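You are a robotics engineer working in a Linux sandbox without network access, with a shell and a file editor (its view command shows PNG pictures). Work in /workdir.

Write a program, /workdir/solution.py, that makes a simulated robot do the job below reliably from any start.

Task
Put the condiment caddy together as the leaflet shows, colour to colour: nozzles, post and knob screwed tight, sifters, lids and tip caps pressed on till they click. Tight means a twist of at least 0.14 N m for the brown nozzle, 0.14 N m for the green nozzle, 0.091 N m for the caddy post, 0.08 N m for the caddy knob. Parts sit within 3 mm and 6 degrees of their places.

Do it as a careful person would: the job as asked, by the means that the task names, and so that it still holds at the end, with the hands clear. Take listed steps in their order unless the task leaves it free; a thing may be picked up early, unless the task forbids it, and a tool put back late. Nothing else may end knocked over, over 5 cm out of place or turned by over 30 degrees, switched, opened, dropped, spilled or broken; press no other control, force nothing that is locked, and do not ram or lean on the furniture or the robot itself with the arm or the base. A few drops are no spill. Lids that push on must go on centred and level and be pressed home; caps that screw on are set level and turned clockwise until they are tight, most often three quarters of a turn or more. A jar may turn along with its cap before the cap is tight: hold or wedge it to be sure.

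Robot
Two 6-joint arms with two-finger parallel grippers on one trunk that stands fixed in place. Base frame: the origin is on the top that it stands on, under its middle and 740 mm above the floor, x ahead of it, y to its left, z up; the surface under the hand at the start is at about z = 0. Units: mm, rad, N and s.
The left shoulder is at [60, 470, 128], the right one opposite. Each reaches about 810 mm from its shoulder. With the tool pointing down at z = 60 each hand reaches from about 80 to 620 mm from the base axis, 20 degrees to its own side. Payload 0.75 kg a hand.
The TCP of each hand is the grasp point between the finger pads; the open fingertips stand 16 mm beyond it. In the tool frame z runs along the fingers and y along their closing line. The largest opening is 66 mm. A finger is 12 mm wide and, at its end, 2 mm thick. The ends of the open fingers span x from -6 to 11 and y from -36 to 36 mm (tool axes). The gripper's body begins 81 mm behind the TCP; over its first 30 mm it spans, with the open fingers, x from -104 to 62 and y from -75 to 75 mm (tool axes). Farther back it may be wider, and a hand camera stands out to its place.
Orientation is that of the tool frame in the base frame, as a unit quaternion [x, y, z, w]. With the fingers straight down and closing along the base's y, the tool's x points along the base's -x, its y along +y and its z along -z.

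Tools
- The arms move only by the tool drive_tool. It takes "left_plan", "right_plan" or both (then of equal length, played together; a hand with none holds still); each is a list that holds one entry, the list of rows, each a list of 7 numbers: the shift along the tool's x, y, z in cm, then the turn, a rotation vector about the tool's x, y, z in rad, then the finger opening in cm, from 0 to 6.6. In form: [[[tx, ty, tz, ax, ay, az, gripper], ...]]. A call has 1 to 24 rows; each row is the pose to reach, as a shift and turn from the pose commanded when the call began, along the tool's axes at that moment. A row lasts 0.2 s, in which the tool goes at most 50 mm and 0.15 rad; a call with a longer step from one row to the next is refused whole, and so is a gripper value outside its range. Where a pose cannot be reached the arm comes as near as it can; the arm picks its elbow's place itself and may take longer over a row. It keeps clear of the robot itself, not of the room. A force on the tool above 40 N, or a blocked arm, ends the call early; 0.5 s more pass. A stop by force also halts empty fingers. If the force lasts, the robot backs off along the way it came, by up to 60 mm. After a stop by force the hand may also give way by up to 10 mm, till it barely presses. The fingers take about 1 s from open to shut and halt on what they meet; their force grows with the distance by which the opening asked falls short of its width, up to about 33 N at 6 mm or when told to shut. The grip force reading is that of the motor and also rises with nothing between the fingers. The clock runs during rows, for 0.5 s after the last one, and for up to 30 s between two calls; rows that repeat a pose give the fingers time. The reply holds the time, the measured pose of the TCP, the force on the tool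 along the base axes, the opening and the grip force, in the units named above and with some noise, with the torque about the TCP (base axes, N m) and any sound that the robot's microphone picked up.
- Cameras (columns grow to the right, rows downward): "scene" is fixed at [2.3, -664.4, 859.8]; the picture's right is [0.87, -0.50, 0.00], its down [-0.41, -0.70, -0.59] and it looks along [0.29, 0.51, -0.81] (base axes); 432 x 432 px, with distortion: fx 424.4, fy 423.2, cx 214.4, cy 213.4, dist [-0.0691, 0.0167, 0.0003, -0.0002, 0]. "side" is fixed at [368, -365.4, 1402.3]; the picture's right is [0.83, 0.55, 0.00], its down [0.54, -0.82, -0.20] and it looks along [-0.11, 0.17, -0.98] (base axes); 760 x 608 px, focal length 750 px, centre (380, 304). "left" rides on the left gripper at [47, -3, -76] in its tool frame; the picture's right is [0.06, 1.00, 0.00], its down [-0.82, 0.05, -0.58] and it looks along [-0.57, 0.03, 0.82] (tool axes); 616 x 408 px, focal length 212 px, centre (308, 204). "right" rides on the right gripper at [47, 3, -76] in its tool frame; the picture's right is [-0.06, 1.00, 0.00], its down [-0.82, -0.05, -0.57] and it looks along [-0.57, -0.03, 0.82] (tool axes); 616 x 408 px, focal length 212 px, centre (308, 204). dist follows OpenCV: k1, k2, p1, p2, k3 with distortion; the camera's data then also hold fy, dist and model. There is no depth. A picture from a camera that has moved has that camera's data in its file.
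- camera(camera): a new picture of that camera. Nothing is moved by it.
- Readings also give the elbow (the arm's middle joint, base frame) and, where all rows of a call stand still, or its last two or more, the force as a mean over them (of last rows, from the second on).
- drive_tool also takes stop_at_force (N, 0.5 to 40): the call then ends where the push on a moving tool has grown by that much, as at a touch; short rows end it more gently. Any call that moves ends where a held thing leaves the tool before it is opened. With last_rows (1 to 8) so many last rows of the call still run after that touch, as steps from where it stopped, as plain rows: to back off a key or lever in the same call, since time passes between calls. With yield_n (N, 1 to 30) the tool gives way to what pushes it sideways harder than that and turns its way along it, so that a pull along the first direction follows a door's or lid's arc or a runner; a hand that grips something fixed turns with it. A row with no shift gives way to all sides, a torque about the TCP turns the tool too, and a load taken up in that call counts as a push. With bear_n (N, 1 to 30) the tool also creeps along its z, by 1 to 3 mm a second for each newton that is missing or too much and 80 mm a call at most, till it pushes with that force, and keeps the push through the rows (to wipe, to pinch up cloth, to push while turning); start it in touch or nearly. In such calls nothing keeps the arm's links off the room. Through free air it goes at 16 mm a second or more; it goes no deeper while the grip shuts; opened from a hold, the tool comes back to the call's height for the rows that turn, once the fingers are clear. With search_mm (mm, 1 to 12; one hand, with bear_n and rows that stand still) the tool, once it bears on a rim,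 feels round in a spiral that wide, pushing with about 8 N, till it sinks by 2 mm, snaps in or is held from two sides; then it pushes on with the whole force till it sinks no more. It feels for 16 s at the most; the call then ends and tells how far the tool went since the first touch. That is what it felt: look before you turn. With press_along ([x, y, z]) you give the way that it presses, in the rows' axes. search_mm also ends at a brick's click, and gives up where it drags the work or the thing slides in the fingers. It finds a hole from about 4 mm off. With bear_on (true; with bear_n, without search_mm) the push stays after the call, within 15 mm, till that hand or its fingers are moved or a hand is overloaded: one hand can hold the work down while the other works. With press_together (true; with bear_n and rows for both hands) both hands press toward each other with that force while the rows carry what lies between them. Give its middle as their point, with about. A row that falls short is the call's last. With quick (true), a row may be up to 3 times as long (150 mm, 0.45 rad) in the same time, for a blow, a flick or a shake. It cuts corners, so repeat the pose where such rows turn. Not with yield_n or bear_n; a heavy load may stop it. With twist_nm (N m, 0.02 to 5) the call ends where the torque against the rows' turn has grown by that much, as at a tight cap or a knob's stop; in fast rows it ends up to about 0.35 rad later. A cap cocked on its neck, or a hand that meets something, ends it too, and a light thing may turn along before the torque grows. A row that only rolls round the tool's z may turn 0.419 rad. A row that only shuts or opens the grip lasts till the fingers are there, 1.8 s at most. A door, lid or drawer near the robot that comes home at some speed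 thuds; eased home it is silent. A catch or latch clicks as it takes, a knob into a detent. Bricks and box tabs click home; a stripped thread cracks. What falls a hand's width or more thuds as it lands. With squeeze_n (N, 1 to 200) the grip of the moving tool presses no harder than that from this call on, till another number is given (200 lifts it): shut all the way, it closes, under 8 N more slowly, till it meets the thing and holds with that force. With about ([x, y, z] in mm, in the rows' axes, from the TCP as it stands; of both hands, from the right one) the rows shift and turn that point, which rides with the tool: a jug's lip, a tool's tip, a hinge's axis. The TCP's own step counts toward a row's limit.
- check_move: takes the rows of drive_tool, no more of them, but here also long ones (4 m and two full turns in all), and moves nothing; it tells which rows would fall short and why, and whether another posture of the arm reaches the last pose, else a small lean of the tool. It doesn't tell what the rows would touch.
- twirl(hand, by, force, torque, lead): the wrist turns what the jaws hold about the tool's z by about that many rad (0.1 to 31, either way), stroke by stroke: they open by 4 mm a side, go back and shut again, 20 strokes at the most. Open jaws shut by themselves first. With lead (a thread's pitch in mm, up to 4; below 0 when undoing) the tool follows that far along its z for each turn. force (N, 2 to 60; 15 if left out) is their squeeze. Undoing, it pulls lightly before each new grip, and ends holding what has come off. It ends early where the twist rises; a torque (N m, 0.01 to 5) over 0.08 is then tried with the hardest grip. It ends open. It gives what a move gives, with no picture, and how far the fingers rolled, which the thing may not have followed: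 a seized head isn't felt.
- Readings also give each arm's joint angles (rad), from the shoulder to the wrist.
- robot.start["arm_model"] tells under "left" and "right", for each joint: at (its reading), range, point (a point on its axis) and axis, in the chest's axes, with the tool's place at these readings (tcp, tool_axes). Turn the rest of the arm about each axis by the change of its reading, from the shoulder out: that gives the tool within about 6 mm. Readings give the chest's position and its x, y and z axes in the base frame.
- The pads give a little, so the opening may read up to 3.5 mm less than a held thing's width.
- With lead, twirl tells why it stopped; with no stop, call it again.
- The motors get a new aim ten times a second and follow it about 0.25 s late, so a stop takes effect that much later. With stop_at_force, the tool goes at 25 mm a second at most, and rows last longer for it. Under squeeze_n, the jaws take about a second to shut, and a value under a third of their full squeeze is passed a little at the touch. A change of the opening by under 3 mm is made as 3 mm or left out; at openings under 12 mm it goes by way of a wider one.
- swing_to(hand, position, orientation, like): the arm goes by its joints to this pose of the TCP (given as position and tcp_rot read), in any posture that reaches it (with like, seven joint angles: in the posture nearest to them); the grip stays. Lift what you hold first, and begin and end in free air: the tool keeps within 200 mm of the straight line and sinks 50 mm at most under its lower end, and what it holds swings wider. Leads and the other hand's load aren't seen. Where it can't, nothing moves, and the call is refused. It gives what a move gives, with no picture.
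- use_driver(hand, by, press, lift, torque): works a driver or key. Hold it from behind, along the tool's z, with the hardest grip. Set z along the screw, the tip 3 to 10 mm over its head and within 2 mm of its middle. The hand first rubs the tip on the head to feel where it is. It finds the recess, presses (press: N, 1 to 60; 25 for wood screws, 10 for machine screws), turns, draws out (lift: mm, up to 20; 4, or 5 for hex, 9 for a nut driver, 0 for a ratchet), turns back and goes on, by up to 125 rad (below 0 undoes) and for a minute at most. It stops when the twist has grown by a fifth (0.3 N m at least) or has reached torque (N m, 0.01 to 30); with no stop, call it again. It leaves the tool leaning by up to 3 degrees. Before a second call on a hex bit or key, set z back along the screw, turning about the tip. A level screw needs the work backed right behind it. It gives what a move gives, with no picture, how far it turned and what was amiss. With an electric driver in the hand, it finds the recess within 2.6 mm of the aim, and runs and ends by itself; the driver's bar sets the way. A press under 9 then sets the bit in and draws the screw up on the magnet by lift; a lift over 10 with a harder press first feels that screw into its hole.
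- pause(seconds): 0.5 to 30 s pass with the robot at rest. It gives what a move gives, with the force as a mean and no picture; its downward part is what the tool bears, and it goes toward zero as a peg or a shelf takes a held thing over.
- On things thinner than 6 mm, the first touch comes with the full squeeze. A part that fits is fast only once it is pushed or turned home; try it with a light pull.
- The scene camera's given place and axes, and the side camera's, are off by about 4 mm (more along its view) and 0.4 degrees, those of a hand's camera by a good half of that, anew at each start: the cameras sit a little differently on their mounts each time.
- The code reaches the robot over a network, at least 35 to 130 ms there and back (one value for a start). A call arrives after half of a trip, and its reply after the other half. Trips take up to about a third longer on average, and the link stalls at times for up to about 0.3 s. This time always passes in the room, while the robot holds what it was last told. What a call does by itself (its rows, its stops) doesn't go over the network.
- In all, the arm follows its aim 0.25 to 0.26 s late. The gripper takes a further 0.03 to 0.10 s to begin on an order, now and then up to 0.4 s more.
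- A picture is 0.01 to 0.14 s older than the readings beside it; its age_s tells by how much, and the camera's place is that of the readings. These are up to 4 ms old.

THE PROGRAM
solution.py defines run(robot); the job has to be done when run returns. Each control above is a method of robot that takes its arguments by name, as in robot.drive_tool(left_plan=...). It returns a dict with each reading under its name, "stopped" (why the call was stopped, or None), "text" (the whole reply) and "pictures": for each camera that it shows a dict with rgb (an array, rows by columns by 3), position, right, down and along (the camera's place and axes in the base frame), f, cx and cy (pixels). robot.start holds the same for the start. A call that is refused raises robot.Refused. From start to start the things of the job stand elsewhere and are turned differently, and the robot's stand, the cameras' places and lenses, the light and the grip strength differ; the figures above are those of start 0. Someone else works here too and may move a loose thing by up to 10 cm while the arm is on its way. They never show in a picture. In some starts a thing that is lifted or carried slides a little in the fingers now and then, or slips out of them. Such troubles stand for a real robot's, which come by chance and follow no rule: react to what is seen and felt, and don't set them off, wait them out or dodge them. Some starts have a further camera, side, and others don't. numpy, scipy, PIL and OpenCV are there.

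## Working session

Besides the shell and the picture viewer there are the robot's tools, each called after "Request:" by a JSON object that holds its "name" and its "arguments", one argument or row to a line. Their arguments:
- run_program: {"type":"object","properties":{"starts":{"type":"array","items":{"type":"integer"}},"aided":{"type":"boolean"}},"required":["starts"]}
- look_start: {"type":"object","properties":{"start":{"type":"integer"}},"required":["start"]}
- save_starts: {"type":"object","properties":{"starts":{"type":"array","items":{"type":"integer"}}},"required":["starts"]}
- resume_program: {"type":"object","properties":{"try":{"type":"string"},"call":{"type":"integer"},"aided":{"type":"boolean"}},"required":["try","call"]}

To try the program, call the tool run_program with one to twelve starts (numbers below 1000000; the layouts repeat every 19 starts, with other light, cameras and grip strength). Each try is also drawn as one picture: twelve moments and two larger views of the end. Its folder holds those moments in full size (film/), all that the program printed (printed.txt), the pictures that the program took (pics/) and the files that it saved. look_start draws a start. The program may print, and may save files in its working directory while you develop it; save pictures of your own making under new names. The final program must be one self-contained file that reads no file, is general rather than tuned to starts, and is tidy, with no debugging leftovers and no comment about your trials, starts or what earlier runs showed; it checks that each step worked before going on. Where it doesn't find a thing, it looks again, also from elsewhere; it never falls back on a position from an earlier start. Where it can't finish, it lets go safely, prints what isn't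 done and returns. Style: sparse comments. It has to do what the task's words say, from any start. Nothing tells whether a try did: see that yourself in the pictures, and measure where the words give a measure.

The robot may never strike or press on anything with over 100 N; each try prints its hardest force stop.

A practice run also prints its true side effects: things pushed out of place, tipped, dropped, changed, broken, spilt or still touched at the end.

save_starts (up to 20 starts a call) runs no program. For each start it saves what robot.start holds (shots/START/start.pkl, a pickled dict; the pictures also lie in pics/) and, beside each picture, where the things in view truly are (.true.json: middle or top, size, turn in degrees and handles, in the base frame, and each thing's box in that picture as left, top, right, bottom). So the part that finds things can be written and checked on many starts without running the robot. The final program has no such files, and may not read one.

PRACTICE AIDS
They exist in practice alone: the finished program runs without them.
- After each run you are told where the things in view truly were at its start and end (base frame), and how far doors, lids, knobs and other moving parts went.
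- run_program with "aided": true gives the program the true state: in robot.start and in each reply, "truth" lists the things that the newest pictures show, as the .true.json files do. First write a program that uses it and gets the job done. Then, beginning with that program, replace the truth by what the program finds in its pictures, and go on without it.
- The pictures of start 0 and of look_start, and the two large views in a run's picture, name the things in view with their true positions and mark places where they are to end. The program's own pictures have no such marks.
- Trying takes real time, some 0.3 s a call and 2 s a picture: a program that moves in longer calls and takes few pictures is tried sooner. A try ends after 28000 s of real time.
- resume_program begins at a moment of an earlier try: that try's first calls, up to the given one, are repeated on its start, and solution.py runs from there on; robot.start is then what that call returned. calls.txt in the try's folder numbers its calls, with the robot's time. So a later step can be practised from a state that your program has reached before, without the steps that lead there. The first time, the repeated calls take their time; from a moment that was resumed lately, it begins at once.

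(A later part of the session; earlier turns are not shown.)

```bash
cd /workdir && cat src/b_vision.py
```

```text
# ---------------------------------------------------------------- seeing

class Picture:
    """A hand camera's picture, with the joint readings that belong to it."""

    def __init__(self, arm, data):
        self.arm, self.f = arm, data['f']
        self.centre = np.array([data['cx'], data['cy']]) - 0.5
        place, axes = camera_pose(data)
        R = axes @ arm.mount[1].T
        self.q = inverse(place - R @ arm.mount[0] - arm.shoulder, R)
        self.rgb = cv2.GaussianBlur(data['rgb'].astype(np.float32), (0, 0), 0.6)
        self.size = np.array(self.rgb.shape[1::-1])
        self.shift = np.zeros(6)
        self.fingers = arm.finger_outlines()
        self.mask()
        self.balance()

    def mask(self):
        """Marks where the fingers leave the view free."""
        self.free = np.ones(self.rgb.shape[:2], np.uint8)
        place, axes = self.arm.camera_in_tool()
        for sign, finger in zip((-1, 1), self.fingers):
            uv = self.pixels((finger - place) @ axes)
            far = [uv[3] + 3 * (uv[3] - uv[2]), (self.centre[0] + sign * 2000, 2000), uv[0] + (sign * 400, 10)]
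            cv2.fillPoly(self.free, [np.vstack([uv, far]).round().astype(np.int32)], 0)
        self.free = cv2.erode(self.free, np.ones((7, 7)))

    def balance(self):
        """Scales the colours so that the trays are white and of value 1."""
        rgb = self.rgb[::3, ::3][self.free[::3, ::3] > 0] + 1
        pale = rgb[rgb.min(1) > 0.8 * rgb.max(1)]
        pale = pale[pale.min(1) > 0.8 * np.percentile(rgb.max(1), 70)]
        if len(pale) > 500 and len(self.arm.casts) < 5:
            pale = pale[pale[:, 2] >= np.median(pale[:, 2])]
            self.arm.casts.append(np.median(pale / pale.mean(1, keepdims=True), 0))
        cast = np.median(self.arm.casts, 0) if self.arm.casts else np.ones(3)
        level = np.percentile((rgb / cast).max(1), 88)
        self.plain = (self.rgb / (cast * level)).astype(np.float32)

    def pose(self):
        p, R = self.arm.pose(self.q)
        place, axes = self.arm.camera_in_tool()
        return p + R @ place + self.shift[:3], rot(self.shift[3:]) @ R @ axes

    def pixels(self, local):
        return self.f * local[..., :2] / np.maximum(local[..., 2:], 1) + self.centre

    def project(self, X):
        eye, axes = self.pose()
        return self.pixels((X - eye) @ axes)

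    def shows(self, uv):
        return sample(self.free, uv, cv2.INTER_NEAREST) > 0


def camera_pose(data):
    u, _, v = np.linalg.svd(np.array([data['right'], data['down'], data['along']], float).T)
    return np.array(data['position'], float), u @ v


def sample(image, uv, how=cv2.INTER_LINEAR, outside=0.0):
    grid = np.ascontiguousarray(uv, np.float32)
    out = cv2.remap(image, grid.reshape(-1, 1 if grid.ndim < 3 else grid.shape[-2], 2), None, how, borderValue=outside)
    return out.reshape(grid.shape[:-1] + image.shape[2:])


class Edges:
    """The edges that a picture shows near those expected of a thing at a pose."""

    def __init__(self, pic, thing, p, R, others, spread):
        eye, axes = pic.pose()
        step = 3.2 * max(norm(p + R[:, 2] * thing.height / 2 - eye), 70) / pic.f
        X, T, N, outline, colours = thing.edges((eye - p) @ R, step)
        keep = np.ones(len(X), bool)
        for shape, at, _ in thing.pieces:
            keep &= ~cuts(shape, X + 0.2 * N - at, (eye - p) @ R - at)
        X, T, N = p + X @ R.T, T @ R.T, N @ R.T
        local = (X - eye) @ axes
        uv = pic.pixels(local)
        keep &= (local[:, 2] > 25) & (uv > 4).all(1) & (uv < pic.size - 5).all(1)
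        if thing.kind != 'fingers':
            keep &= pic.shows(uv)
            for other in others:
                if keep.any():
                    keep[keep] = ~other.hides((X + 0.3 * N)[keep], eye)
        X, T, N, outline, colours, local, uv = (a[keep] for a in (X, T, N, outline, colours, local, uv))
        self.count, self.uv, self.outline = len(X), uv, outline
        if self.count < 10:
            return
        across = np.cross(T, X - eye)
        across *= np.sign((across * N).sum(1) + 1e-9)[:, None]
        normal = (across @ axes)[:, :2]
        across *= (pic.f / local[:, 2] / (norm(normal) + 1e-9))[:, None]
        normal = unit(normal)
        self.J = np.c_[across, np.cross(X - p, across)]
        self.spread = np.sqrt(((self.J @ spread) * self.J).sum(1).max())
        reach = np.clip(np.ceil(2.5 * self.spread), 3, 16)
        s = np.arange(-reach - 2.5, reach + 2.6, 0.5)
        line = uv[:, None] + normal[:, None] * s[:, None]
        rgb = sum(sample(pic.plain, line + k * normal[:, None, ::-1] * [1, -1], cv2.INTER_CUBIC) for k in (-1, 0, 1)) / 3
        r, g, b = np.moveaxis(rgb[:, 5:-3] - rgb[:, 3:-5], 2, 0)
        slope = np.sqrt(((r + g + b) / 3) ** 2 + (r - g) ** 2 + ((r + g) / 2 - b) ** 2)
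        before, mid, after = slope[:, :-2], slope[:, 1:-1], slope[:, 2:]
        weight = (mid >= before) * (mid > after) * mid ** 2 / (mid ** 2 + 0.03 ** 2)
        favour = 0.6 + 0.4 * mid / (mid + 0.08)
        for colour in set(colours) - {None}:
            mine = colours == colour
            like = likeness(rgb[mine], colour)
            weight[mine] *= np.where(outline[mine, None], 0.15 + 0.85 * np.maximum(like[:, :-10], like[:, 2:-8]), 0.7)
            favour[mine] *= np.where(outline[mine, None], 1 - 0.5 * like[:, 9:-1], 1)
        place = s[5:-5] + 0.25 * np.clip((after - before) / np.maximum(2 * mid - before - after, 1e-9), -1, 1)
        best = np.argsort(-weight * favour, 1)[:, :int(2 + reach // 3)]
        self.place, self.weight, self.favour = (np.take_along_axis(a, best, 1) for a in (place, weight * favour, favour))

    def match(self, shifts, blur):
        miss = (shifts @ self.J.T)[..., None] - self.place
        return self.weight / (1 + 0.5 * (miss / blur) ** 2) ** 2

    def settle(self, shift, prior, origin, blurs):
        """Pulls a pose shift onto the edges; gives it with the edges' information on it."""
        for blur in blurs:
            fit = self.match(shift, blur)
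            pick = fit.argmax(1)[:, None]
            w, place = np.take_along_axis(fit, pick, 1)[:, 0], np.take_along_axis(self.place, pick, 1)[:, 0]
            w = w / (0.6 + blur ** 2)
            info, pull = self.J.T @ (self.J * w[:, None]), self.J.T @ (w * place)
            shift = origin + prior @ np.linalg.solve(np.eye(6) + info @ prior, pull - info @ origin)
        return shift, info, pull

    def search(self, prior):
        """The best shift among many that are drawn from the prior."""
        size, axes = np.linalg.eigh(prior)
        draws = DRAWS[:60 if self.spread < 1.5 else None]
        shifts = (draws * np.sqrt(np.maximum(size, 0))) @ axes.T
        blur = max(0.9, self.spread / 4)
        scores = self.match(shifts, blur).max(2).sum(1) - 0.5 * (draws ** 2).sum(1)
        inverse_prior = np.linalg.inv(prior + 1e-9 * np.eye(6))
        tries = [self.settle(shifts[i], prior, np.zeros(6), np.geomspace(blur, 0.6, 6))[0]
                 for i in np.argsort(-scores)[:3 if self.spread < 1.5 else 8]]
        return max(tries, key=lambda x: self.match(x, 0.6).max(1).sum() - 0.5 * x @ inverse_prior @ x)

    def quality(self, shift):
        share = np.where(self.outline, 1.0, 0.4)
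        return (self.match(shift, 0.9) / self.favour).max(1) @ share / share.sum()


DRAWS = np.random.default_rng(1).normal(size=(900, 6)) * np.linspace(0, 1.3, 900)[:, None] ** 0.25


def spread(xy, z, tilt, yaw=1e-4):
    return np.diag(np.square([xy, xy, z, tilt, tilt, yaw]))


class World:
    """The filter. Its state: 18 errors for each arm, 6 for the picture in work, 6 for each thing."""

    ARM = np.diag(np.square([0.05] * 6 + [6] * 3 + [0.006] * 3 + [2.5] * 3 + [0.006] * 3))
    PICTURE = slice(36, 42)

    def __init__(self, arms):
        self.arms, self.things = arms, []
        self.P = np.zeros((42, 42))
        self.P[:18, :18] = self.P[18:36, 18:36] = self.ARM

    def save(self):
        return self.P.copy(), [arm.errors.copy() for arm in self.arms], [(t, t.p, t.R) for t in self.things]

    def restore(self, saved):
        P, errors, poses = saved
        self.P[:len(P), :len(P)] = P
        for arm, values in zip(self.arms, errors):
            arm.errors = values
        self.things = [thing for thing, _, _ in poses]
        for thing, p, R in poses:
            thing.p, thing.R = p, R

    def forget(self, slot, cov):
        self.P[slot] = 0
        self.P[:, slot] = 0
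        self.P[slot, slot] = cov

    def put(self, thing, p, R, cov, hand=None):
        """Starts tracking a thing anew at a pose."""
        if thing.slot is None:
            thing.slot = slice(len(self.P), len(self.P) + 6)
            self.P = np.pad(self.P, (0, 6))
        if thing not in self.things:
            self.things.append(thing)
        thing.p, thing.R, thing.hand = np.array(p, float), R, hand
        self.forget(thing.slot, cov)

    def mount(self, thing, base, offset, cov):
        """Starts tracking a thing that stands on another, at an offset in that one's frame."""
        self.put(thing, base.p + base.R @ offset, base.R, cov)
        A = carry(thing.p - base.p)
        self.P[thing.slot] = A @ self.P[base.slot]
        self.P[:, thing.slot] = self.P[:, base.slot] @ A.T
        self.P[thing.slot, thing.slot] += cov
        thing.support = base

    def lose(self, thing):
        if thing in self.things:
            self.things.remove(thing)
        thing.hand = thing.support = None
        thing.seated = False

    def borne(self, base):
        """A thing and all that stands on it."""
        return [base] + [t for child in self.things if child.support is base for t in self.borne(child)]

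    def stir(self, base, cov):
        """Allows for a thing having moved, together with what it bears."""
        A = np.zeros((len(self.P), 6))
        for thing in self.borne(base):
            A[thing.slot] = carry(thing.p - base.p)
        self.P += A @ cov @ A.T

    def gain(self, pic, thing, p):
        """How the state moves a thing at p against a picture's camera."""
        arm = pic.arm
        tip, R = arm.pose(pic.q)
        eye = pic.pose()[0]
        G = np.zeros((6, len(self.P)))

        def rigid(axes, pivot):
            return np.block([[axes, np.cross(axes.T, p - pivot).T], [0 * EYE, axes]])

        G[:, arm.slot.start + 12:arm.slot.stop] = -rigid(R, eye)
        if thing.hand is None:
            axes, places = arm.joints(pic.q)
            G[:, arm.slot.start:arm.slot.start + 6] = -np.c_[np.cross(axes, p - places), axes].T
            G[:, arm.slot.start + 6:arm.slot.start + 12] = -rigid(EYE, arm.shoulder)
            G[:, self.PICTURE] = -rigid(EYE, eye)
        if thing.slot:
            G[:, thing.slot] = np.eye(6) if thing.hand is None else np.kron(np.eye(2), R)
        return G

    def update(self, pic, G, info, pull):
        PG = self.P @ G.T
        K = PG @ np.linalg.inv(np.eye(len(G)) + info @ G @ PG)
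        step = K @ pull
        self.P -= K @ info @ PG.T
        self.P = (self.P + self.P.T) / 2
        pic.shift += step[self.PICTURE]
        for arm in self.arms:
            arm.errors += step[arm.slot]
        for thing in self.things:
            thing.p, thing.R = thing.p + step[thing.slot][:3], rot(step[thing.slot][3:]) @ thing.R

    def pose_in(self, pic, thing):
        """A thing's pose; one in the camera's own hand keeps its place against that camera."""
        if thing.hand is not pic.arm:
            return thing.pose()
        eye, axes = pic.pose()
        place, mount = pic.arm.camera_in_tool()
        R = axes @ mount.T
        return eye + R @ (thing.p - place), R @ thing.R

    def fit(self, pic, thing, p, R, prior):
        """Fits a thing to a picture: quality, number of edge points, shift, information and pull."""
        others = [t for t in self.things if t is not thing and t.pieces]
        edges = Edges(pic, thing, p, R, others, prior)
        if edges.count < 10:
            return None
        first = edges.search(prior)
        edges = Edges(pic, thing, p + first[:3], rot(first[3:]) @ R, others, 0 * prior)
        if edges.count < 10:
            return None
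        shift, info, pull = edges.settle(np.zeros(6), prior, -first, (0.9, 0.7, 0.6, 0.6))
        floor = np.linalg.inv(np.eye(6) + info @ spread(0.12, 0.2, 0.12 / thing.extent, 0.12 / thing.extent))
        return edges.quality(shift), edges.count, first + shift, floor @ info, floor @ (pull + info @ first)

    def track(self, pic, thing):
        """Updates the state from one thing; gives how well it was seen, or None if it is not in view."""
        p, R = self.pose_in(pic, thing)
        G = self.gain(pic, thing, p)
        fit = self.fit(pic, thing, p, R, G @ self.P @ G.T)
        if fit is None:
            return None
        quality, count, _, info, pull = fit
        if quality > 0.42 + 2 / count:
            self.update(pic, G, info, pull)
        return quality if count >= 25 else None

    def begin(self, pic):
        pic.shift[:] = 0
        self.forget(self.PICTURE, spread(0.35, 0.35, 0.0018, 0.0018))

    def observe(self, pic):
        """Tracks all things in a picture, the large ones first."""
        self.begin(pic)
        things = [t for t in self.things if t.hand in (None, pic.arm)]
        things.sort(key=lambda t: (t.kind != 'caddy', t.kind != 'tray', np.trace(self.P[t.slot, t.slot])))
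        return {thing: self.track(pic, thing) for thing in things}


def carry(lever):
    """How a small rigid motion shows at a point that is a lever away."""
    return np.block([[EYE, np.cross(EYE, lever).T], [0 * EYE, EYE]])
```

```bash
cd /workdir && cat src/c_arm.py src/d_find.py
```

```text
# ---------------------------------------------------------------- moving

FRICTION = np.array([5, 10, 9.5, 4, 3, 6]) / 1000
STIFFNESS = np.array([50, 260, 180, 40, 80, 8]) * 1000.0


class Arm:
    """One arm, moved by true poses; it makes up for the errors of its readings and for friction."""

    def __init__(self, robot, side):
        self.robot, self.side = robot, side
        self.sign = 1 if side == 'left' else -1
        self.shoulder = np.array([60.0, 470 * self.sign, 128])
        self.slot = slice(0, 18) if side == 'left' else slice(18, 36)
        self.errors = np.zeros(18)
        self.casts = []
        self.held = None
        self.opening = 66.0
        self.read(robot.start)
        p, R = forward(self.q)[:2]
        place, axes = camera_pose(robot.start['pictures'][side])
        self.mount = (place - self.shoulder - p) @ R, R.T @ axes
        self.aim = self.q.copy()
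        # For each joint: the lead of the command over the reading at rest, and its half play.
        self.play = np.c_[np.zeros(6), FRICTION]
        self.doubt = np.array([np.diag([0.008 ** 2, (0.3 * d) ** 2]) for d in FRICTION])

    def read(self, reply):
        self.reply = reply
        R = Rotation.from_quat(reply[self.side + '_tcp_rot']).as_matrix()
        self.q = inverse(np.array(reply[self.side + '_position']) - self.shoulder, R)
        self.width = reply[self.side + '_gripper_width']
        self.force = np.array(reply.get(self.side + '_mean force', reply[self.side + '_force']))
        self.torque = np.array(reply[self.side + '_wrist_torque'])

    def pose(self, q=None):
        p, R = forward((self.q if q is None else q) + self.errors[:6])[:2]
        base = rot(self.errors[9:12])
        return self.shoulder + self.errors[6:9] + base @ p, base @ R

    def joints(self, q):
        axes, places = forward(q + self.errors[:6])[2:]
        base = rot(self.errors[9:12])
        return axes @ base.T, self.shoulder + self.errors[6:9] + places @ base.T

    def camera_in_tool(self):
        return self.mount[0] + self.errors[12:15], rot(self.errors[15:]) @ self.mount[1]

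    def finger_outlines(self):
        return [(FINGER + [0, self.width / 2, 0]) * [1, sign, 1] for sign in (-1, 1)]

    def solve(self, p, R):
        """The readings at which the tool truly has a pose."""
        base = rot(self.errors[9:12])
        return inverse((p - self.shoulder - self.errors[6:9]) @ base, base.T @ R) - self.errors[:6]

    def reaches(self, q, slack=0.0):
        """Whether readings lie within the joints' ranges, and clear of a straight elbow or wrist."""
        bend, wrist = q[2] + min(self.errors[2], 0), q[4] + min(self.errors[4], 0)
        inside = np.minimum(q - RANGES[0], RANGES[1] - q).min()
        return bool(min(inside - 0.05, (bend - 0.42) / 3, wrist - 0.25) > -slack)

    def nearest(self, p, R):
        """A pose's place, drawn toward the shoulder or away from it till the arm reaches it."""
        out = (p - self.shoulder) * [1, 1, 0]
        for shift in np.arange(0, 200, 4.0) * np.sign(300 - norm(out)):
            if self.reaches(self.solve(p + shift * unit(out), R)):
                return p + shift * unit(out)
        return None

    def route(self, poses, speed=30.0, start=None):
        """Readings along straight lines through poses, a row apart."""
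        p0, R0 = start or self.pose()
        q0 = self.solve(p0, R0)
        out = []
        for p, R in poses:
            q = self.solve(p, R)
            # The roll is split off so that the wrist goes the way that its range allows.
            roll = q[5] - q0[5] - (q[0] - q0[0])
            rest = rotvec(R @ (R0 @ rot(UP * roll)).T)
            count = int(max(norm(p - p0) / speed, (abs(roll) + norm(rest)) / 0.125, abs(q - q0)[:3].max() / 0.15)) + 1
            for t in np.arange(1, count + 1) / count:
                out.append(self.solve(p0 + t * (p - p0), rot(t * rest) @ R0 @ rot(UP * t * roll)))
            p0, R0, q0 = p, R, q
        return np.array(out)

    def send(self, aims, **options):
        """Commands a list of joint aims, in as few calls as the rows' limits allow."""
        poses = [forward(self.aim)[:2]]
        steps = []
        for last, aim in zip([self.aim] + list(aims), aims):
            p, R = forward(aim)[:2]
            count = int(max(norm(p - poses[-1][0]) / 47, norm(rotvec(R.T @ poses[-1][1])) / 0.143)) + 1
            steps += [last + (aim - last) * (k + 1) / count for k in range(count)]
            poses += [forward(q)[:2] for q in steps[-count:]]
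        for first in range(0, len(steps), 24):
            p0, R0 = poses[first]
            rows = [[*((p - p0) @ R0 / 10).tolist(), *rotvec(R0.T @ R).tolist(), self.opening / 10]
                    for p, R in poses[first + 1:first + 25]]
            self.read(self.robot.drive_tool(**{self.side + '_plan': [rows]}, **options))
            self.aim = steps[first + len(rows) - 1]
            if self.reply['stopped']:
                self.rebase()
                return False
        return True

    def rebase(self):
        """The commanded pose is not known exactly after a stop."""
        self.aim = self.q + self.play[:, 0]
        self.doubt[:, 0, 0] += 0.008 ** 2

    def leads(self, route):
        """Aims for a route, each joint led through its play; and the way that each joint went last."""
        aim, last, ways, aims = self.aim, self.q, np.zeros(6), []
        for q in route:
            moving = abs(q - last) > [0.0008, 0.0008, 0.001, 0.0015, 0.0015, 0.004]
            ways = np.where(moving, np.sign(q - last), ways)
            aim = np.where(moving, q + self.play[:, 0] + ways * self.play[:, 1], aim)
            last = np.where(moving, q, last)
            aims.append(aim)
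        return aims, ways

    def learn(self, before, ways):
        """Learns each joint's play from where it came to rest in free air."""
        travel = abs(self.q - before)
        for i in np.flatnonzero(ways):
            self.doubt[i] += np.diag([(0.004 * travel.max()) ** 2 + 0.0003 ** 2, 0.0001 ** 2])
            h = np.array([1, ways[i]])
            k = self.doubt[i] @ h / (h @ self.doubt[i] @ h + 0.0015 ** 2)
            self.play[i] += k * (self.aim[i] - self.q[i] - h @ self.play[i])
            self.doubt[i] -= np.outer(k, h @ self.doubt[i])
        self.play[:, 1] = np.clip(self.play[:, 1], 0.3 * FRICTION, 3 * FRICTION)

    def move(self, poses, speed=30.0, within=None):
        """Goes through poses in free air, and corrects the last one till it is within some mm."""
        p, R = poses[-1]
        for _ in range(5):
            route = self.route(poses, speed)
            if len(route) > 1 and abs(route[-1] - route[-2]).max() > 0.02:
                route = np.insert(route, -1, 0.8 * route[-1] + 0.2 * route[-2], 0)
            before = self.q
            aims, ways = self.leads(route)
            if not self.send(aims):
                raise Trouble(f'the {self.side} arm was stopped: {self.reply["stopped"]}')
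            self.learn(before, ways)
            at, turned = self.pose()
            if within is None or (norm(at - p) < within and norm(rotvec(turned.T @ R)) < 0.012 * within):
                return
            poses = [(p, R)]

    def springs(self, force):
        """The lead of the joints' aims with which the tool pushes with a force."""
        axes, places = self.joints(self.q)
        return np.cross(axes, self.pose()[0] - places) @ force / STIFFNESS

    def grip(self, opening, **options):
        self.opening = float(np.clip(opening, 0, 66))
        self.send([self.aim] * 2, **options)

    def snap(self):
        pic = Picture(self, self.robot.camera(camera=self.side)['pictures'][self.side])
        self.q = pic.q
        return pic


# ---------------------------------------------------------------- finding

def ground(x0, x1, y0, y1, z, step):
    x, y = np.meshgrid(np.arange(x0, x1, step), np.arange(y0, y1, step), indexing='ij')
    return np.dstack([x, y, 0 * x + z])


def band(distance, lo, hi):
    inside = (distance >= lo) & (distance <= hi)
    return inside / inside.sum()


def correlate(image, kernel):
    return cv2.filter2D(image.astype(np.float32), -1, kernel.astype(np.float32), borderType=cv2.BORDER_CONSTANT)


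def find_caddy(world, pic, caddy):
    """Finds the caddy by its coloured rings, even if the camera's pose is far off."""
    grid = ground(60, 600, -400, 400, 30, 2.0)
    uv = pic.project(grid)
    rgb, shown = sample(pic.plain, uv), pic.shows(uv)
    r = norm(ground(-44, 45, -44, 45, 0, 2.0))
    rings = [i for i, name in enumerate(RINGS) if name not in ('brown', 'grey')]
    maps = []
    for i in rings:
        like = likeness(rgb, RINGS[i]) * shown
        maps.append(np.max([correlate(like, band(r, 21 * k, 26 * k) - band(r, 0, 11 * k) - band(r, 33 * k, 38 * k))
                            for k in (0.87, 1, 1.13)], 0))
    wide = [cv2.dilate(np.clip(m, 0, 0.6), np.ones((7, 7))) + m / 20 for m in maps]
    best = (0,)
    for yaw in np.arange(0, TURN, 0.08):
        for k in (0.87, 1, 1.13):
            cells = (k * RING_CENTRES[rings] @ rot(UP * yaw).T / 2)[:, :2].round().astype(int)
            total = sum(np.roll(m, -c, (0, 1)) for m, c in zip(wide, cells))
            if total.max() > best[0]:
                best = total.max(), yaw, np.array(np.unravel_index(total.argmax(), total.shape)), cells
    if best[0] < 1.6:
        return False
    _, yaw, middle, cells = best
    marks = []
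    for i, m, (a, b) in zip(rings, maps, np.maximum(middle + cells - 5, 0)):
        window = m[a:a + 11, b:b + 11]
        if window.size and window.max() > 0.3:
            marks.append((RING_CENTRES[i] + 30 * UP, uv[a:a + 11, b:b + 11].reshape(-1, 2)[window.argmax()]))
    if len(marks) < 3:
        return False
    saved = world.save()
    known = caddy in world.things
    if known:
        world.stir(caddy, spread(1e-3, 1e-3, 1e-5))
    else:
        world.put(caddy, grid[tuple(middle)] * [1, 1, 0], rot(UP * yaw), spread(60, 0.05, 3e-4, 0.3))
    world.begin(pic)
    for noise in (12, 5, 2):
        J, miss = [], []
        for local, seen in marks:
            X = caddy.p + caddy.R @ local
            J.append(np.transpose(pic.project(X + EYE) - pic.project(X)) @ carry(X - caddy.p)[:3] / noise)
            miss.append((seen - pic.project(X)) / noise)
        J = np.vstack(J)
        world.update(pic, world.gain(pic, caddy, caddy.p), J.T @ J, J.T @ np.concatenate(miss))
    if (world.track(pic, caddy) or 0) > 0.55:
        return True
    world.restore(saved)
    return False


def find_trays(world, pics):
    """The poses of up to two trays: white oblongs on a top that isn't white."""
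    grid = ground(-100, 760, -800, 800, 9, 4.0)
    total, seen = 0, 0
    for pic in pics:
        uv = pic.project(grid)
        shown = pic.shows(uv) & (norm(grid - pic.pose()[0]) < 640)
        total = total + shown * (2 * likeness(sample(pic.plain, uv), 'white') - 1)
        seen = seen + shown
    white = total / np.maximum(seen, 1)
    yaws = np.arange(-TURN / 4, TURN / 4, TURN / 72)
    scores = []
    for yaw in yaws:
        d = tray_distance(ground(-208, 209, -208, 209, 0, 4.0) @ rot(UP * yaw))
        scores.append(correlate(white, (band(d, -14, 0) - band(d, 0, 14) + band(d, -999, 0)) / 3))
    scores, out = np.array(scores), []
    while len(out) < 2 and scores.max() > 0.42:
        k, i, j = np.unravel_index(scores.argmax(), scores.shape)
        out.append((grid[i, j] * [1, 1, 0], rot(UP * yaws[k])))
        scores[:, norm(grid - grid[i, j]) < 2 * TRAY_HALF[0]] = 0
    return out


def tray_distance(local):
    """Signed distance to a tray's outline, for points in its frame."""
    d = abs(local[..., :2]) - TRAY_HALF + TRAY_CORNER
    return norm(np.maximum(d, 0)) + np.minimum(d.max(-1), 0) - TRAY_CORNER


def floor_at(world, X):
    """The height of what a loose thing would lie on."""
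    z = np.zeros(X.shape[:-1])
    for thing in world.things:
        if thing.kind == 'tray':
            z = np.where(tray_distance((X - thing.p) @ thing.R) < 0, TRAY_FLOOR, z)
        elif thing.kind == 'caddy':
            z = np.where(norm((X - thing.p)[..., :2]) < thing.radius, DECK, z)
    return z


def unexplained(world, pic, colour):
    """A picture's likeness to a colour, and where it shows neither fingers nor a known part."""
    free = pic.free.copy()
    e = heading(np.arange(20) * TURN / 20)
    eye, axes = pic.pose()
    for thing in world.things:
        p, R = thing.pose()
        for shape, at, tint in thing.pieces:
            if (thing.kind != 'caddy' or tint == colour or tint == 'steel') and (p - eye) @ axes[:, 2] > 10:
                circles = [pic.project(p + (at + (r + 0.7) * e + z * UP) @ R.T).clip(-3000, 3000) for r, z in shape if r > 0]
                for pair in zip(circles, circles[1:]):
                    cv2.fillConvexPoly(free, cv2.convexHull(np.vstack(pair).round().astype(np.int32)), 0)
    return likeness(pic.plain, colour), free


def postures(thing, fallen):
    """The ways in which a thing may rest: its axes and its middle's height."""
    out = [(EYE, thing.height / 2)]
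    if thing.kind in ('tip cap', 'shaker', 'cruet', 'post') and (fallen or thing.kind == 'tip cap'):
        count = 12 if thing.kind == 'tip cap' else 24
        out += [(rot(UP * a) @ rot([0, TURN / 4, 0]), thing.radius) for a in np.arange(count) * TURN / count]
    return out


def outline_scores(pics, maps, thing, R, middles):
    """How well a thing's outline parts its colour from other colours, at many places."""
    total, count = np.zeros(len(middles)), np.zeros(len(middles))
    blocks = np.unique((middles[:, :2] // 48).astype(int), axis=0, return_inverse=True)[1].ravel()
    for block in range(blocks.max() + 1):
        mine = blocks == block
        feet = middles[mine] - R[:, 2] * thing.height / 2
        for pic, (like, free) in zip(pics, maps):
            if not pic.shows(pic.project(middles[mine])).any():
                continue
            eye = (pic.pose()[0] - feet.mean(0)) @ R
            X, T, N, outline, _ = thing.edges(eye, thing.extent / 4)
            across = unit(np.cross(T, X - eye))
            across *= np.sign((across * N).sum(1))[:, None]
            far = X + 3 * across
            keep = outline & ~cuts(thing.pieces[0][0], far + 300 * unit(far - eye), eye)
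            inner, outer = (pic.project(feet[:, None] + (X + k * across)[keep] @ R.T) for k in (-2.5, 3))
            known, beside = (sample(free, uv, cv2.INTER_NEAREST) for uv in (inner, outer))
            weight = 1 / (keep.sum() + 1)
            contrast = np.minimum(norm(sample(pic.plain, inner) - sample(pic.plain, outer)) / 0.25, 1)
            inside = sample(like, inner)
            step = inside * contrast if thing.colour in ('steel', 'wood') else inside - sample(like, outer)
            total[mine] += weight * (known * np.where(beside, (step + inside * contrast) / 2, 0.4 * inside)).sum(1)
            count[mine] += weight * known.sum(1)
    return total / (count + 0.5)


def holes(pics, thing, p, R):
    """How spotted the top of a thing is."""
    X = p + (np.vstack([r * heading(np.arange(24) * TURN / 24) for r in (4, 7, 9, 11)]) + thing.height * UP) @ R.T
    marks = []
    for pic in pics:
        uv = pic.project(X)
        if pic.shows(uv).all():
            value = sample(pic.plain, uv).max(1)
            marks.append(1 - np.percentile(value, 6) / np.percentile(value, 60))
    return np.median(marks) if marks else 0.15


def candidates(world, pics, thing, grid, fallen=False):
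    """Where a thing may be, as (score, p, R), the best first."""
    maps = [unexplained(world, pic, thing.colour) for pic in pics]
    peaks, kept = [], {}
    for R, lift in postures(thing, fallen):
        if lift not in kept:
            middles = grid + lift * UP
            core = 0.6 * min(thing.radius, lift) * np.vstack([EYE, -EYE[:2]])
            total, count = 0, 0.3
            for pic, (like, free) in zip(pics, maps):
                uv = pic.project(middles[:, None] + core)
                known = sample(free, uv, cv2.INTER_NEAREST)
                total, count = total + (known * sample(like, uv)).mean(1), count + known.mean(1)
            kept[lift] = middles[total / count > (0.2 if thing.colour == 'steel' else 0.4)]
        middles = kept[lift]
        scores = outline_scores(pics, maps, thing, R, middles) if len(middles) else np.zeros(1)
        for _ in range(3):
            i = scores.argmax()
            if scores[i] > 0.15:
                peaks.append((scores[i], middles[i] - R[:, 2] * thing.height / 2, R))
                scores[norm(middles - middles[i]) < thing.radius] = 0
    peaks.sort(key=lambda peak: -peak[0])
    out = []
    for score, p, R in peaks[:3 if len(kept) == 1 else 7]:
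        if score < 0.6 * peaks[0][0]:
            break
        prior = spread(2.0, 0.4, 0.002, 0.15 if R[2, 2] < 0.5 else 1e-4)
        fits = [fit for fit in (world.fit(pic, thing, p, R, prior) for pic in pics) if fit]
        quality = sum(fit[0] * fit[1] for fit in fits) / (sum(fit[1] for fit in fits) + 10)
        score = 0.6 * quality + 0.4 * score
        if thing.kind in ('lid', 'sifter'):
            spotted = np.clip((holes(pics, thing, p, R) - 0.08) / 0.14, 0, 1)
            score -= 0.25 * (spotted if thing.kind == 'lid' else 1 - spotted)
        out.append((score, p, R))
    return sorted(out, key=lambda c: -c[0])
```

```bash
cd /workdir && cat src/e_plan.py src/f_job.py
```

```text
# ---------------------------------------------------------------- keeping clear

# The hand as balls (x, y, z, radius) in the tool frame; a finger's y counts from its pad.
FINGER_BALLS = np.array([
    (0.5, 1.3, 14.5, 1.8), (4, 1.3, 14.5, 1.8), (7.5, 1.3, 14.5, 1.8), (-1, 3, 8, 3), (3.5, 3, 8, 3), (8, 3, 8, 3),
    (-3, 5, 0, 4.8), (2.5, 5, 0, 4.8), (8, 5, 0, 4.8), (-5, 8.5, -12, 7.5), (7, 8.5, -12, 7.5), (-8, 12.5, -24, 10),
    (7, 12.5, -24, 10), (-11, 15, -38, 12), (11, 15, -38, 12), (-15, 17, -52, 13), (19, 17, -52, 13),
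    (-7, 17, -68, 14), (8, 17, -68, 14)])
BODY_BALLS = np.array(
    [(x, y, -92, 17) for x in (-6, 6) for y in np.linspace(-64, 64, 7)]
    + [(x, y, z, 21) for x, z in ((-92, -115), (-70, -122)) for y in (-10, 10)]
    + [(-22, 0, -100, 17), (22, 0, -100, 17), (52, 0, -87, 15), (-46, 0, -125, 17), (0, 0, -140, 38), (0, 0, -195, 45)])


def hand_balls(opening):
    finger = FINGER_BALLS + [0, opening / 2, 0, 0]
    return np.vstack([finger, finger * [1, -1, 1, 1], BODY_BALLS])


def thing_balls(thing, p, R):
    """Balls that fill a thing at a pose."""
    r = min(thing.radius / 2, 6)
    ring = (thing.radius - r) * heading(np.arange(8) * TURN / 8)
    X = np.vstack([ring + z * UP for z in np.linspace(r, thing.height - r, int(thing.height / 22) + 2)])
    return np.c_[p + X @ R.T, np.full(len(X), r)]


class Room:
    """What stands about, as upright tubes (x, y, outer radius, inner radius, top)."""

    def __init__(self, world, skip=()):
        self.world = world
        tubes = [(0, 0, 60, -99, 900)] + [(60, y, r, -999, top) for y in (-470, 470) for r, top in ((125, 30), (60, 190))]
        self.trays = [t for t in world.things if t.kind == 'tray']
        for thing in world.things:
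            if thing in skip or thing.hand or not thing.pieces:
                continue
            if thing.R[2, 2] < 0.95:
                ends = thing.p + np.outer(np.linspace(0.25, 0.75, int(thing.height / 30) + 2) * thing.height, thing.R[:, 2])
                tubes += [(x, y, 1.15 * thing.radius, -99, z + thing.radius) for x, y, z in ends]
                continue
            for shape, at, _ in thing.pieces:
                inner = shape[-1, 0] if len(thing.pieces) > 1 and shape[-1, 0] else -999
                for (r0, z0), (r1, z1) in zip(shape, shape[1:]):
                    if z1 > z0:
                        x, y, z = thing.p + thing.R @ (at + z1 * UP)
                        tubes.append((x, y, max(r0, r1), inner, z))
        self.tubes = np.array(tubes, float)
        # The leaflet leans back from behind the trays.
        self.back = max([t.p[0] + abs(t.R[0, :2]) @ TRAY_HALF for t in self.trays], default=470) + 15

    def gaps(self, X):
        """Distances from points to the nearest thing that stands up from the floor."""
        x, y, outer, inner, top = self.tubes.T
        rho = np.hypot(X[..., :1] - x, X[..., 1:2] - y)
        sides = [(np.maximum(rho - outer, inner - rho), X[..., 2:] - top)]
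        sides += [(abs(tray_distance((X - t.p) @ t.R)[..., None] + 2.5) - 2.5, X[..., 2:] - TRAY_RIM) for t in self.trays]
        out = (self.back + 0.5 * X[..., 2] - X[..., 0]) * 0.89
        for a, b in sides:
            out = np.minimum(out, (np.hypot(np.maximum(a, 0), np.maximum(b, 0)) + np.minimum(np.maximum(a, b), 0)).min(-1))
        return out

    def clearance(self, balls, poses):
        """The least gap of balls that ride with the tool, for each of some poses."""
        X = np.array([p + balls[:, :3] @ R.T for p, R in poses])
        low = X[..., 2] - balls[:, 3] - floor_at(self.world, X)
        return np.minimum(self.gaps(X) - balls[:, 3], np.where(balls[:, 3] < 6.5, 12, 1) * low).min(1)


def line(a, b, R, step=8.0):
    return [(a + t * (b - a), R) for t in np.linspace(0, 1, int(norm(b - a) / step) + 2)]


def travel(world, arm, p, R, within=None):
    """Takes the tool to a pose over whatever stands in the way."""
    room = Room(world)
    balls = hand_balls(max(arm.opening, arm.width))
    if arm.held:
        balls = np.vstack([balls, thing_balls(arm.held, arm.held.p, arm.held.R)])
    p0, R0 = arm.pose()
    ends = room.clearance(balls, [(p0, R0), (p, R)])
    ways = [[]]
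    for z in np.arange(max(p0[2], p[2]), 340, 25):
        a, b = (arm.nearest(np.array([*at[:2], z]), turned) for at, turned in ((p0, R0), (p, R)))
        if a is not None and b is not None:
            ways.append([(a, R0), (b, R)])
            out = ((a + b) / 2 - arm.shoulder) * [1, 1, 0]
            middle = tool(np.arctan2(out[1], out[0]))
            ways += [[(a, R0), (arm.shoulder * [1, 1, 0] + r * unit(out) + z * UP, middle), (b, R)] for r in (330,)]
    best = None
    for via in ways:
        poses = via + [(p, R)]
        route = arm.route(poses, 14)
        if abs(np.diff(route, axis=0)).max(initial=0) > 0.5 or not all(arm.reaches(q, 0.04) for q in route[:-1]):
            continue
        along = [arm.pose(q) for q in route]
        at = np.array([pose[0] for pose in along])
        # Near the ends no more room can be asked for than there is.
        wanted = np.minimum(16, np.minimum(ends[0] - 1.5 + norm(at - p0) / 8, ends[1] - 1.5 + norm(at - p) / 8))
        spare = (room.clearance(balls, along) - wanted).min()
        if best is None or spare > best[0] + 1:
            best = spare, poses
        if spare >= 0:
            break
    if best is None or best[0] < -12:
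        raise Trouble(f'no clear way for the {arm.side} arm')
    arm.move(best[1], 28 if arm.held else 38, within)


# ---------------------------------------------------------------- the job

SHAKERS = ('yellow', 'red', 'grey', 'blue')
CRUETS = ('green', 'brown')


class Job:
    def __init__(self, robot):
        self.robot = robot
        self.arms = [Arm(robot, 'left'), Arm(robot, 'right')]
        self.world = World(self.arms)
        self.caddy = Thing('caddy', 'wood')
        # The tall ones come first: they are found first, and hide others.
        kinds = [('cruet', CRUETS), ('shaker', SHAKERS), ('nozzle', CRUETS), ('knob', ['wood']), ('sifter', SHAKERS),
                 ('lid', SHAKERS), ('tip cap', CRUETS), ('post', ['steel'])]
        self.parts = {(kind, colour): Thing(kind, colour) for kind, colours in kinds for colour in colours}

    def glance(self, arm, p, yaw):
        arm.move([(arm.nearest(np.array(p, float), tool(yaw)), tool(yaw))], 40)
        return arm.snap()

    def fit_fingers(self, pic):
        fingers = Thing('fingers', None, np.zeros(3))
        fingers.hand = pic.arm
        self.world.track(pic, fingers)
        pic.mask()

    def survey(self):
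        """Finds the caddy and the trays, and learns the arms' errors from them."""
        world, first = self.world, []
        for arm in self.arms:
            for x, y, yaw in ((285, 165, 0), (330, 150, 0), (220, 180, 0), (300, 260, -0.5), (290, 140, 0.4)):
                pic = self.glance(arm, (x, arm.sign * y, 290), arm.sign * yaw)
                self.fit_fingers(pic)
                if find_caddy(world, pic, self.caddy):
                    first.append(pic)
                    break
            else:
                raise Trouble('the caddy was not found')
        for p, R in find_trays(world, first):
            world.put(Thing('tray', 'white'), p, R, spread(8, 0.05, 3e-4, 0.04))
        pics = list(first)
        for pic in first:
            world.observe(pic)
        for arm in self.arms:
            trays = [t.p for t in world.things if t.kind == 'tray' and arm.sign * (t.p - self.caddy.p)[1] > 0]
            middle = trays[0] if trays else self.caddy.p + [0, arm.sign * 275, 0]
            for dx, dy, yaw in ((45, -45, 0), (20, 55, 0.9), (-20, 20, -0.9), (-75, 15, 0)):
                pics.append(self.glance(arm, middle + [dx, arm.sign * dy, 255], arm.sign * yaw))
                world.observe(pics[-1])
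        # Once more, now that the filter is linearised near the truth.
        for arm in self.arms:
            world.forget(arm.slot, world.ARM)
        for thing in world.things:
            world.forget(thing.slot, spread(20, 0.05, 3e-4, 0.03))
        for pic in first:
            self.fit_fingers(pic)
        for pic in pics:
            world.observe(pic)
        return pics

    def find_parts(self, pics):
        world = self.world
        grid = ground(100, 600, -700, 700, 0, 3.0).reshape(-1, 3)
        grid[:, 2] = floor_at(world, grid)
        grid = grid[grid[:, 2] == TRAY_FLOOR]
        for part in self.parts.values():
            found = candidates(world, pics, part, grid)
            if found and found[0][0] > 0.36:
                _, p, R = found[0]
                world.put(part, p, R, spread(2.5, 0.3, 0.003, 0.15 if R[2, 2] < 0.5 else 1e-4))
        for pic in pics:
            world.observe(pic)
```

```bash
cd /workdir && cat solution.py dj.py dv.py dev0.py mont.py t10.py
```

```text
import sys; sys.path.insert(0,'/workdir')
from dj import *
def pick(J,a,t,zc,d,xo=2.5):
    W=J.world; op=2*t.radius+14; a.opening=op
    def best():
        room=Room(W,[t]); out=[]
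        for yaw in np.arange(-12,12)*TURN/24:
            R=tool(yaw); p=t.p+zc*UP-R@[xo,0,d]
            if a.reaches(a.solve(p,R)): out.append((min(room.clearance(hand_balls(op),line(p,p+70*UP,R)).min(),12)-abs(yaw),yaw,p,R))
        return max(out,key=lambda o:o[0])
    s,yaw,p,R=best(); print('pick',t.name,s,yaw)
    travel(W,a,p+(60+max(0,t.height-zc-10))*UP,R); shot(J,a,t.name+' hover')
    p=t.p+zc*UP-R@[xo,0,d]
    a.move([(p+(t.height-zc+12)*UP,R)],within=1); a.move([(p,R)],10,within=.8); state(a,'down'); print(p)
    shot(J,a,t.name+' around')
    a.grip(0); state(a,'shut')
    p,R=a.pose(); W.put(t,(t.p-p)@R*[1,0,1],R.T@t.R,spread(1.5,1.5,.03),a); a.held=t; print(t.p,t.R[:,2])
    a.move([(p+40*UP,R)],15); shot(J,a,t.name+' held'); print('in hand',t.p,np.degrees(t.R[:2,2]))
def place(J,a,t,base,off,gap,forces,stop=False):
    W=J.world; room=Room(W,[base]); out=[]
    def goal(yaw,h=0):
        R=tool(yaw); R=between(R@t.R[:,2],base.R[:,2])@R
        return base.p+base.R@(off+h*UP)-R@t.p,R
    for yaw in np.arange(-12,12)*TURN/24:
        p,R=goal(yaw)
        if a.reaches(a.solve(p,R)): out.append((min(room.clearance(hand_balls(2*t.radius+12),line(p,p+70*UP,R)).min(),12)-abs(yaw),yaw))
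    s,yaw=max(out); print('place',s,yaw)
    travel(W,a,*goal(yaw,gap+45)); shot(J,a,t.name+' over')
    a.move([goal(yaw,gap+5)],within=.6); shot(J,a,t.name+' near'); print('in hand',t.p,np.degrees(t.R[:2,2]))
    a.move([goal(yaw,gap+4)],within=.6)
    def st(tag): state(a,tag); print('      part off',(t.pose()[0]-base.p-base.R@off).round(1))
    st('near'); save(J,t.name+' near')
    if stop: return
    for h in np.arange(gap+2,-2.1,-2):
        aims,ways=a.leads(a.route([goal(yaw,h)],2)); a.send(aims+aims[-1:]*2); st(f'h {h}')
    aim=a.aim
    for F in forces:
        a.send([aim+a.springs(-F*UP)]*3); st(f'F {F}')
    shot(J,a,t.name+' pressed')
    a.send([a.q+a.play[:,0]]*2); st('eased')
    p,R=t.pose(); a.grip(2*t.radius+10); a.held=None; W.mount(t,base,(p-base.p)@base.R,spread(1.5,1.5,.02)); W.stir(J.caddy,spread(1,.01,1e-4,.01))
    p,R=a.pose(); a.move([(p+75*UP,R)],15); shot(J,a,t.name+' left')
    print('RESULT',(t.p-base.p)@base.R-off,np.degrees(t.R[:2,2]),'caddy',J.caddy.p)
    save(J,t.name+' done')
def run(robot):
    robot=Count(robot); J=Job(robot); pics=J.survey(); J.find_parts(pics); W=J.world; L,R=J.arms; P=J.parts
    print({t.name:t.p.round().tolist() for t in W.things})
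    travel(W,L,np.array([240,430,250.]),tool(0)); save(J,'survey')
    t=P['shaker','grey']; pick(J,R,t,44,2); place(J,R,t,J.caddy,RING_CENTRES[5]+DECK*UP,16,[5])
    t=P['shaker','yellow']; pick(J,R,t,44,2); place(J,R,t,J.caddy,RING_CENTRES[3]+DECK*UP,16,[5])
    t=P['sifter','red']; pick(J,R,t,8,11); place(J,R,t,P['shaker','yellow'],58*UP,10,[5,10,15,20,25])
    t=P['lid','grey']; pick(J,R,t,10,10); place(J,R,t,P['shaker','grey'],59*UP,12,[5,10])
    t=P['cruet','brown']; pick(J,R,t,68,2); place(J,R,t,J.caddy,RING_CENTRES[1]+DECK*UP,16,[5])
# dev harness: logging, checkpoints
from dv import *
from dev0 import Log
import pickle, os, traceback
class Count(Log):
    def __init__(s,robot):
        super().__init__(robot); s.n=0
    def _put(s,name,kw,rep):
        s.__dict__['n']=s.__dict__.get('n',-1)+1; super()._put(name,kw,rep)
def save(J,name):
    r=J.robot; J.robot=None
    for a in J.arms: a.robot=None
    pickle.dump(J,open(name+'.ck','wb')); J.robot=r
    for a in J.arms: a.robot=r
    print('checkpoint',name,'call',r.n)
def load(path,robot):
    J=pickle.load(open(path,'rb')); J.robot=robot
    for a in J.arms: a.robot=robot
    return J
def extra(rep):
    return [l for l in rep['text'].split('\n') if not l.startswith(('left_','right_','chest','t:','left joints','right joints'))]
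def state(a,tag=''):
    p,R=a.pose(); print(f'{tag:14s} t{a.reply["t"]}',p.round(1),'tilt',(np.degrees(R[:2,2])).round(1),'F',a.force.round(1),'T',a.torque,'w',a.width,a.reply[a.side+'_gripper_force'],*extra(a.reply))
def shot(J,a,name,sc=2):
    pic=a.snap(); Q=J.world.observe(pic); cv2.imwrite(name+'.png',overlay(J.world,pic,sc))
    print('  seen',name,{t.name:round(float(q),2) for t,q in Q.items() if q is not None})
    return pic,Q
# offline helpers
import numpy as np, cv2, types, time, sys
import core
from core import *
from dev0 import read_log, dec
from mont import mont
np.set_printoptions(suppress=True,precision=2,linewidth=200)
def overlay(world,pic,sc=2,things=None):
    im=cv2.resize((np.clip(pic.plain*200,0,255)).astype(np.uint8)[...,::-1],None,fx=sc,fy=sc,interpolation=cv2.INTER_CUBIC)
    c=cv2.findContours(cv2.resize(1-pic.free,None,fx=sc,fy=sc,interpolation=cv2.INTER_NEAREST),cv2.RETR_LIST,cv2.CHAIN_APPROX_SIMPLE)[0]
    cv2.drawContours(im,c,-1,(0,160,255),1)
    for t in things or world.things:
        if t.hand not in (None,pic.arm): continue
        p,R=world.pose_in(pic,t)
        e=Edges(pic,t,p,R,[o for o in world.things if o is not t and o.pieces],np.zeros((6,6)))
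        if e.count<10: continue
        m=e.match(np.zeros(6),.9).max(1)
        for u,k in zip(e.uv,m): cv2.circle(im,tuple(((u+.5)*sc*16-8).astype(int)),14,(255,0,255) if k>.4 else (255,255,0),-1,cv2.LINE_AA,4)
    return im
def truth(rep):
    out={}
    for t in rep.get('truth') or []:
        w=t['name'].split(); n='caddy' if 'caddy' in w and len(w)==2 and w[1]=='caddy' else w[0]+' '+('tip cap' if w[-1]=='cap' else w[-1])
        out[n]=t
    return out
def offline(run):
    L=read_log(run); st=dict(L[0][2]); st['pictures']={k:dec(v) for k,v in st['pictures'].items()}
    robot=types.SimpleNamespace(start=st); arms={s:Arm(robot,s) for s in('left','right')}
    return L,arms,World(list(arms.values()))
import os, sys, time, pickle
import numpy as np, cv2
from scipy.spatial.transform import Rotation as Rot

def tool(yaw=0.0, pitch=0.0):
    R0 = np.diag([-1.0, 1.0, -1.0])
    return Rot.from_euler('z', yaw).as_matrix() @ Rot.from_euler('y', -pitch).as_matrix() @ R0

class Log:
    def __init__(s, robot):
        s._r = robot; s.start = robot.start; s.Refused = robot.Refused
        s._f = open('log.pkl', 'wb'); s._put('start', {}, robot.start)
    def _put(s, name, kw, rep):
        rep = dict(rep)
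        rep['pictures'] = {c: {**p, 'rgb': cv2.imencode('.png', p['rgb'])[1]} for c, p in rep.get('pictures', {}).items()}
        pickle.dump((name, kw, rep), s._f); s._f.flush()
    def __getattr__(s, name):
        def f(**kw):
            rep = getattr(s._r, name)(**kw); s._put(name, kw, rep); return rep
        return f

def read_log(path):
    out = []
    with open(path if path.endswith('.pkl') else path + '/log.pkl', 'rb') as f:
        while True:
            try: e = pickle.load(f)
            except EOFError: break
            out.append(e)
    return out
def dec(p):
    return {**p, 'rgb': cv2.imdecode(p['rgb'], 1)} if p['rgb'].ndim < 3 else p

class Arm:
    def __init__(s, robot, side):
        s.r, s.side = robot, side
        s.p = np.array(robot.start[side + '_position'], float)
        s.R = Rot.from_quat(robot.start[side + '_tcp_rot']).as_matrix()
        s.g = 6.6
    def go(s, p, R=None, g=None, still=2, **kw):
        if g is not None: s.g = g
        if R is None: R = s.R
        p = np.array(p, float)
        d = s.R.T @ (p - s.p); w = Rot.from_matrix(s.R.T @ R).as_rotvec()
        n = int(max(np.linalg.norm(d) / 35, np.linalg.norm(w) / 0.14)) + 1
        rows = [[*(d * k / n / 10), *(w * k / n), s.g] for k in range(1, n + 1)]
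        rows = (rows + [rows[-1]] * still)[:24]
        rep = s.r.drive_tool(**{s.side + '_plan': [[[float(x) for x in r] for r in rows]]}, **kw)
        s.p, s.R = p, R
        Rm = Rot.from_quat(rep[s.side + '_tcp_rot']).as_matrix()
        print('go', s.side, p.round(1), 'err', (np.array(rep[s.side + '_position']) - p).round(1), np.degrees(Rot.from_matrix(Rm @ R.T).as_rotvec()).round(2), rep['stopped'], rep['t'], rep[s.side + '_force'], rep[s.side + '_gripper_width'])
        return rep
    def snap(s):
        return s.r.camera(camera=s.side)
import sys, cv2, numpy as np
def mont(ims, out, cols=2, scale=1.0, labels=None):
    ims=[cv2.imread(m) if isinstance(m,str) else m for m in ims]
    ims=[cv2.resize(np.ascontiguousarray(m),None,fx=scale,fy=scale,interpolation=cv2.INTER_CUBIC if scale>1 else cv2.INTER_AREA) for m in ims]
    h=max(m.shape[0] for m in ims); w=max(m.shape[1] for m in ims)
    rows=(len(ims)+cols-1)//cols
    o=np.zeros((rows*h,cols*w,3),np.uint8)
    for i,m in enumerate(ims):
        r,c=divmod(i,cols); o[r*h:r*h+m.shape[0],c*w:c*w+m.shape[1]]=m
        if labels: cv2.putText(o,str(labels[i]),(c*w+4,r*h+16),0,0.55,(0,255,255),1,cv2.LINE_AA)
    cv2.imwrite(out,o)
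if __name__=='__main__':
    out,cols,scale=sys.argv[1],int(sys.argv[2]),float(sys.argv[3])
    mont(sys.argv[4:],out,cols,scale,[a.split('/')[-1] for a in sys.argv[4:]])
from dv import *
import pickle
COL=('yellow','red','grey','blue'); C2=('green','brown')
def parts(): return [Thing('cruet',c) for c in C2]+[Thing('shaker',c) for c in COL]+[Thing('post','steel')]+[Thing('nozzle',c) for c in C2]+[Thing('knob','wood')]+[Thing(k,c) for k in('sifter','lid') for c in COL]+[Thing('tip cap',c) for c in C2]
for run in sys.argv[1:]:
    L,arms,W=offline(run); pics=[]; T=truth(L[0][2])
    for name,kw,rep in L[1:]:
        T.update(truth(rep))
        if name=='camera': pics.append(Picture(arms[kw['camera']],dec(rep['pictures'][kw['camera']])))
    t0=time.time(); caddy=Thing('caddy','wood')
    def fingers():
      for pic in pics[:2]:
        f=Thing('fingers',None,np.zeros(3)); f.hand=pic.arm; W.track(pic,f)
    fingers()
    for pic in pics[:2]: ok=find_caddy(W,pic,caddy)
    tr=find_trays(W,pics[:2])
    for p,R in tr: W.put(Thing('tray','white'),p,R,spread(8,.05,3e-4,.04))
    for k in range(2):
        if k:
            for a in W.arms: W.forget(a.slot,W.ARM)
            for t in W.things: W.forget(t.slot,spread(20,.05,3e-4,.03))
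            fingers()
        Q=[[q and round(float(q),2) for q in W.observe(pic).values()] for pic in pics]
    print(run,Q)
    c=np.array(T['caddy']['centre'])*[1,1,0]; Rw=rot(UP*np.radians(T['caddy']['yaw']))@caddy.R.T
    use=[pics[i] for i in (0,1,6,7,8,9,10,11)]
    grid=ground(100,600,-650,650,0,3.).reshape(-1,3); grid[:,2]=floor_at(W,grid); grid=grid[grid[:,2]==4]
    for th in parts():
        cs=candidates(W,use,th,grid)
        s=f'{th.name:14s}'
        for sc,p,R in cs[:3]: s+=f' | {sc:.2f} {(p+R[:,2]*th.height/2).round()} {"lying %d"%np.degrees(np.arctan2(R[1,2],R[0,2])) if R[2,2]<.5 else ""}'+(f' h{holes(use,th,p,R):.2f}' if th.kind in('lid','sifter') else '')
        if cs:
            W.put(th,*cs[0][1:],spread(2.5,.3,.003,.15 if cs[0][2][2,2]<.5 else 1e-4))
            if th.name in T: s+='  ERR %.1f'%norm((Rw@(th.middle()-caddy.p)+c-T[th.name]['centre'])[:2])
        print(s,round(time.time()-t0))
    for pic in pics: W.observe(pic)
    print({t.name:(Rw@(t.middle()-caddy.p)+c-T[t.name]['centre']).round(1).tolist() for t in W.things if t.name in T},round(time.time()-t0))
    mont([overlay(W,p,3)[:660,360:1400] for p in use[2:6]]+[cv2.resize(np.clip(p.plain*200,0,255).astype(np.uint8)[:220,120:467,::-1],None,fx=3,fy=3,interpolation=cv2.INTER_CUBIC) for p in (use[2],use[4])],'v/a.png',2)
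```

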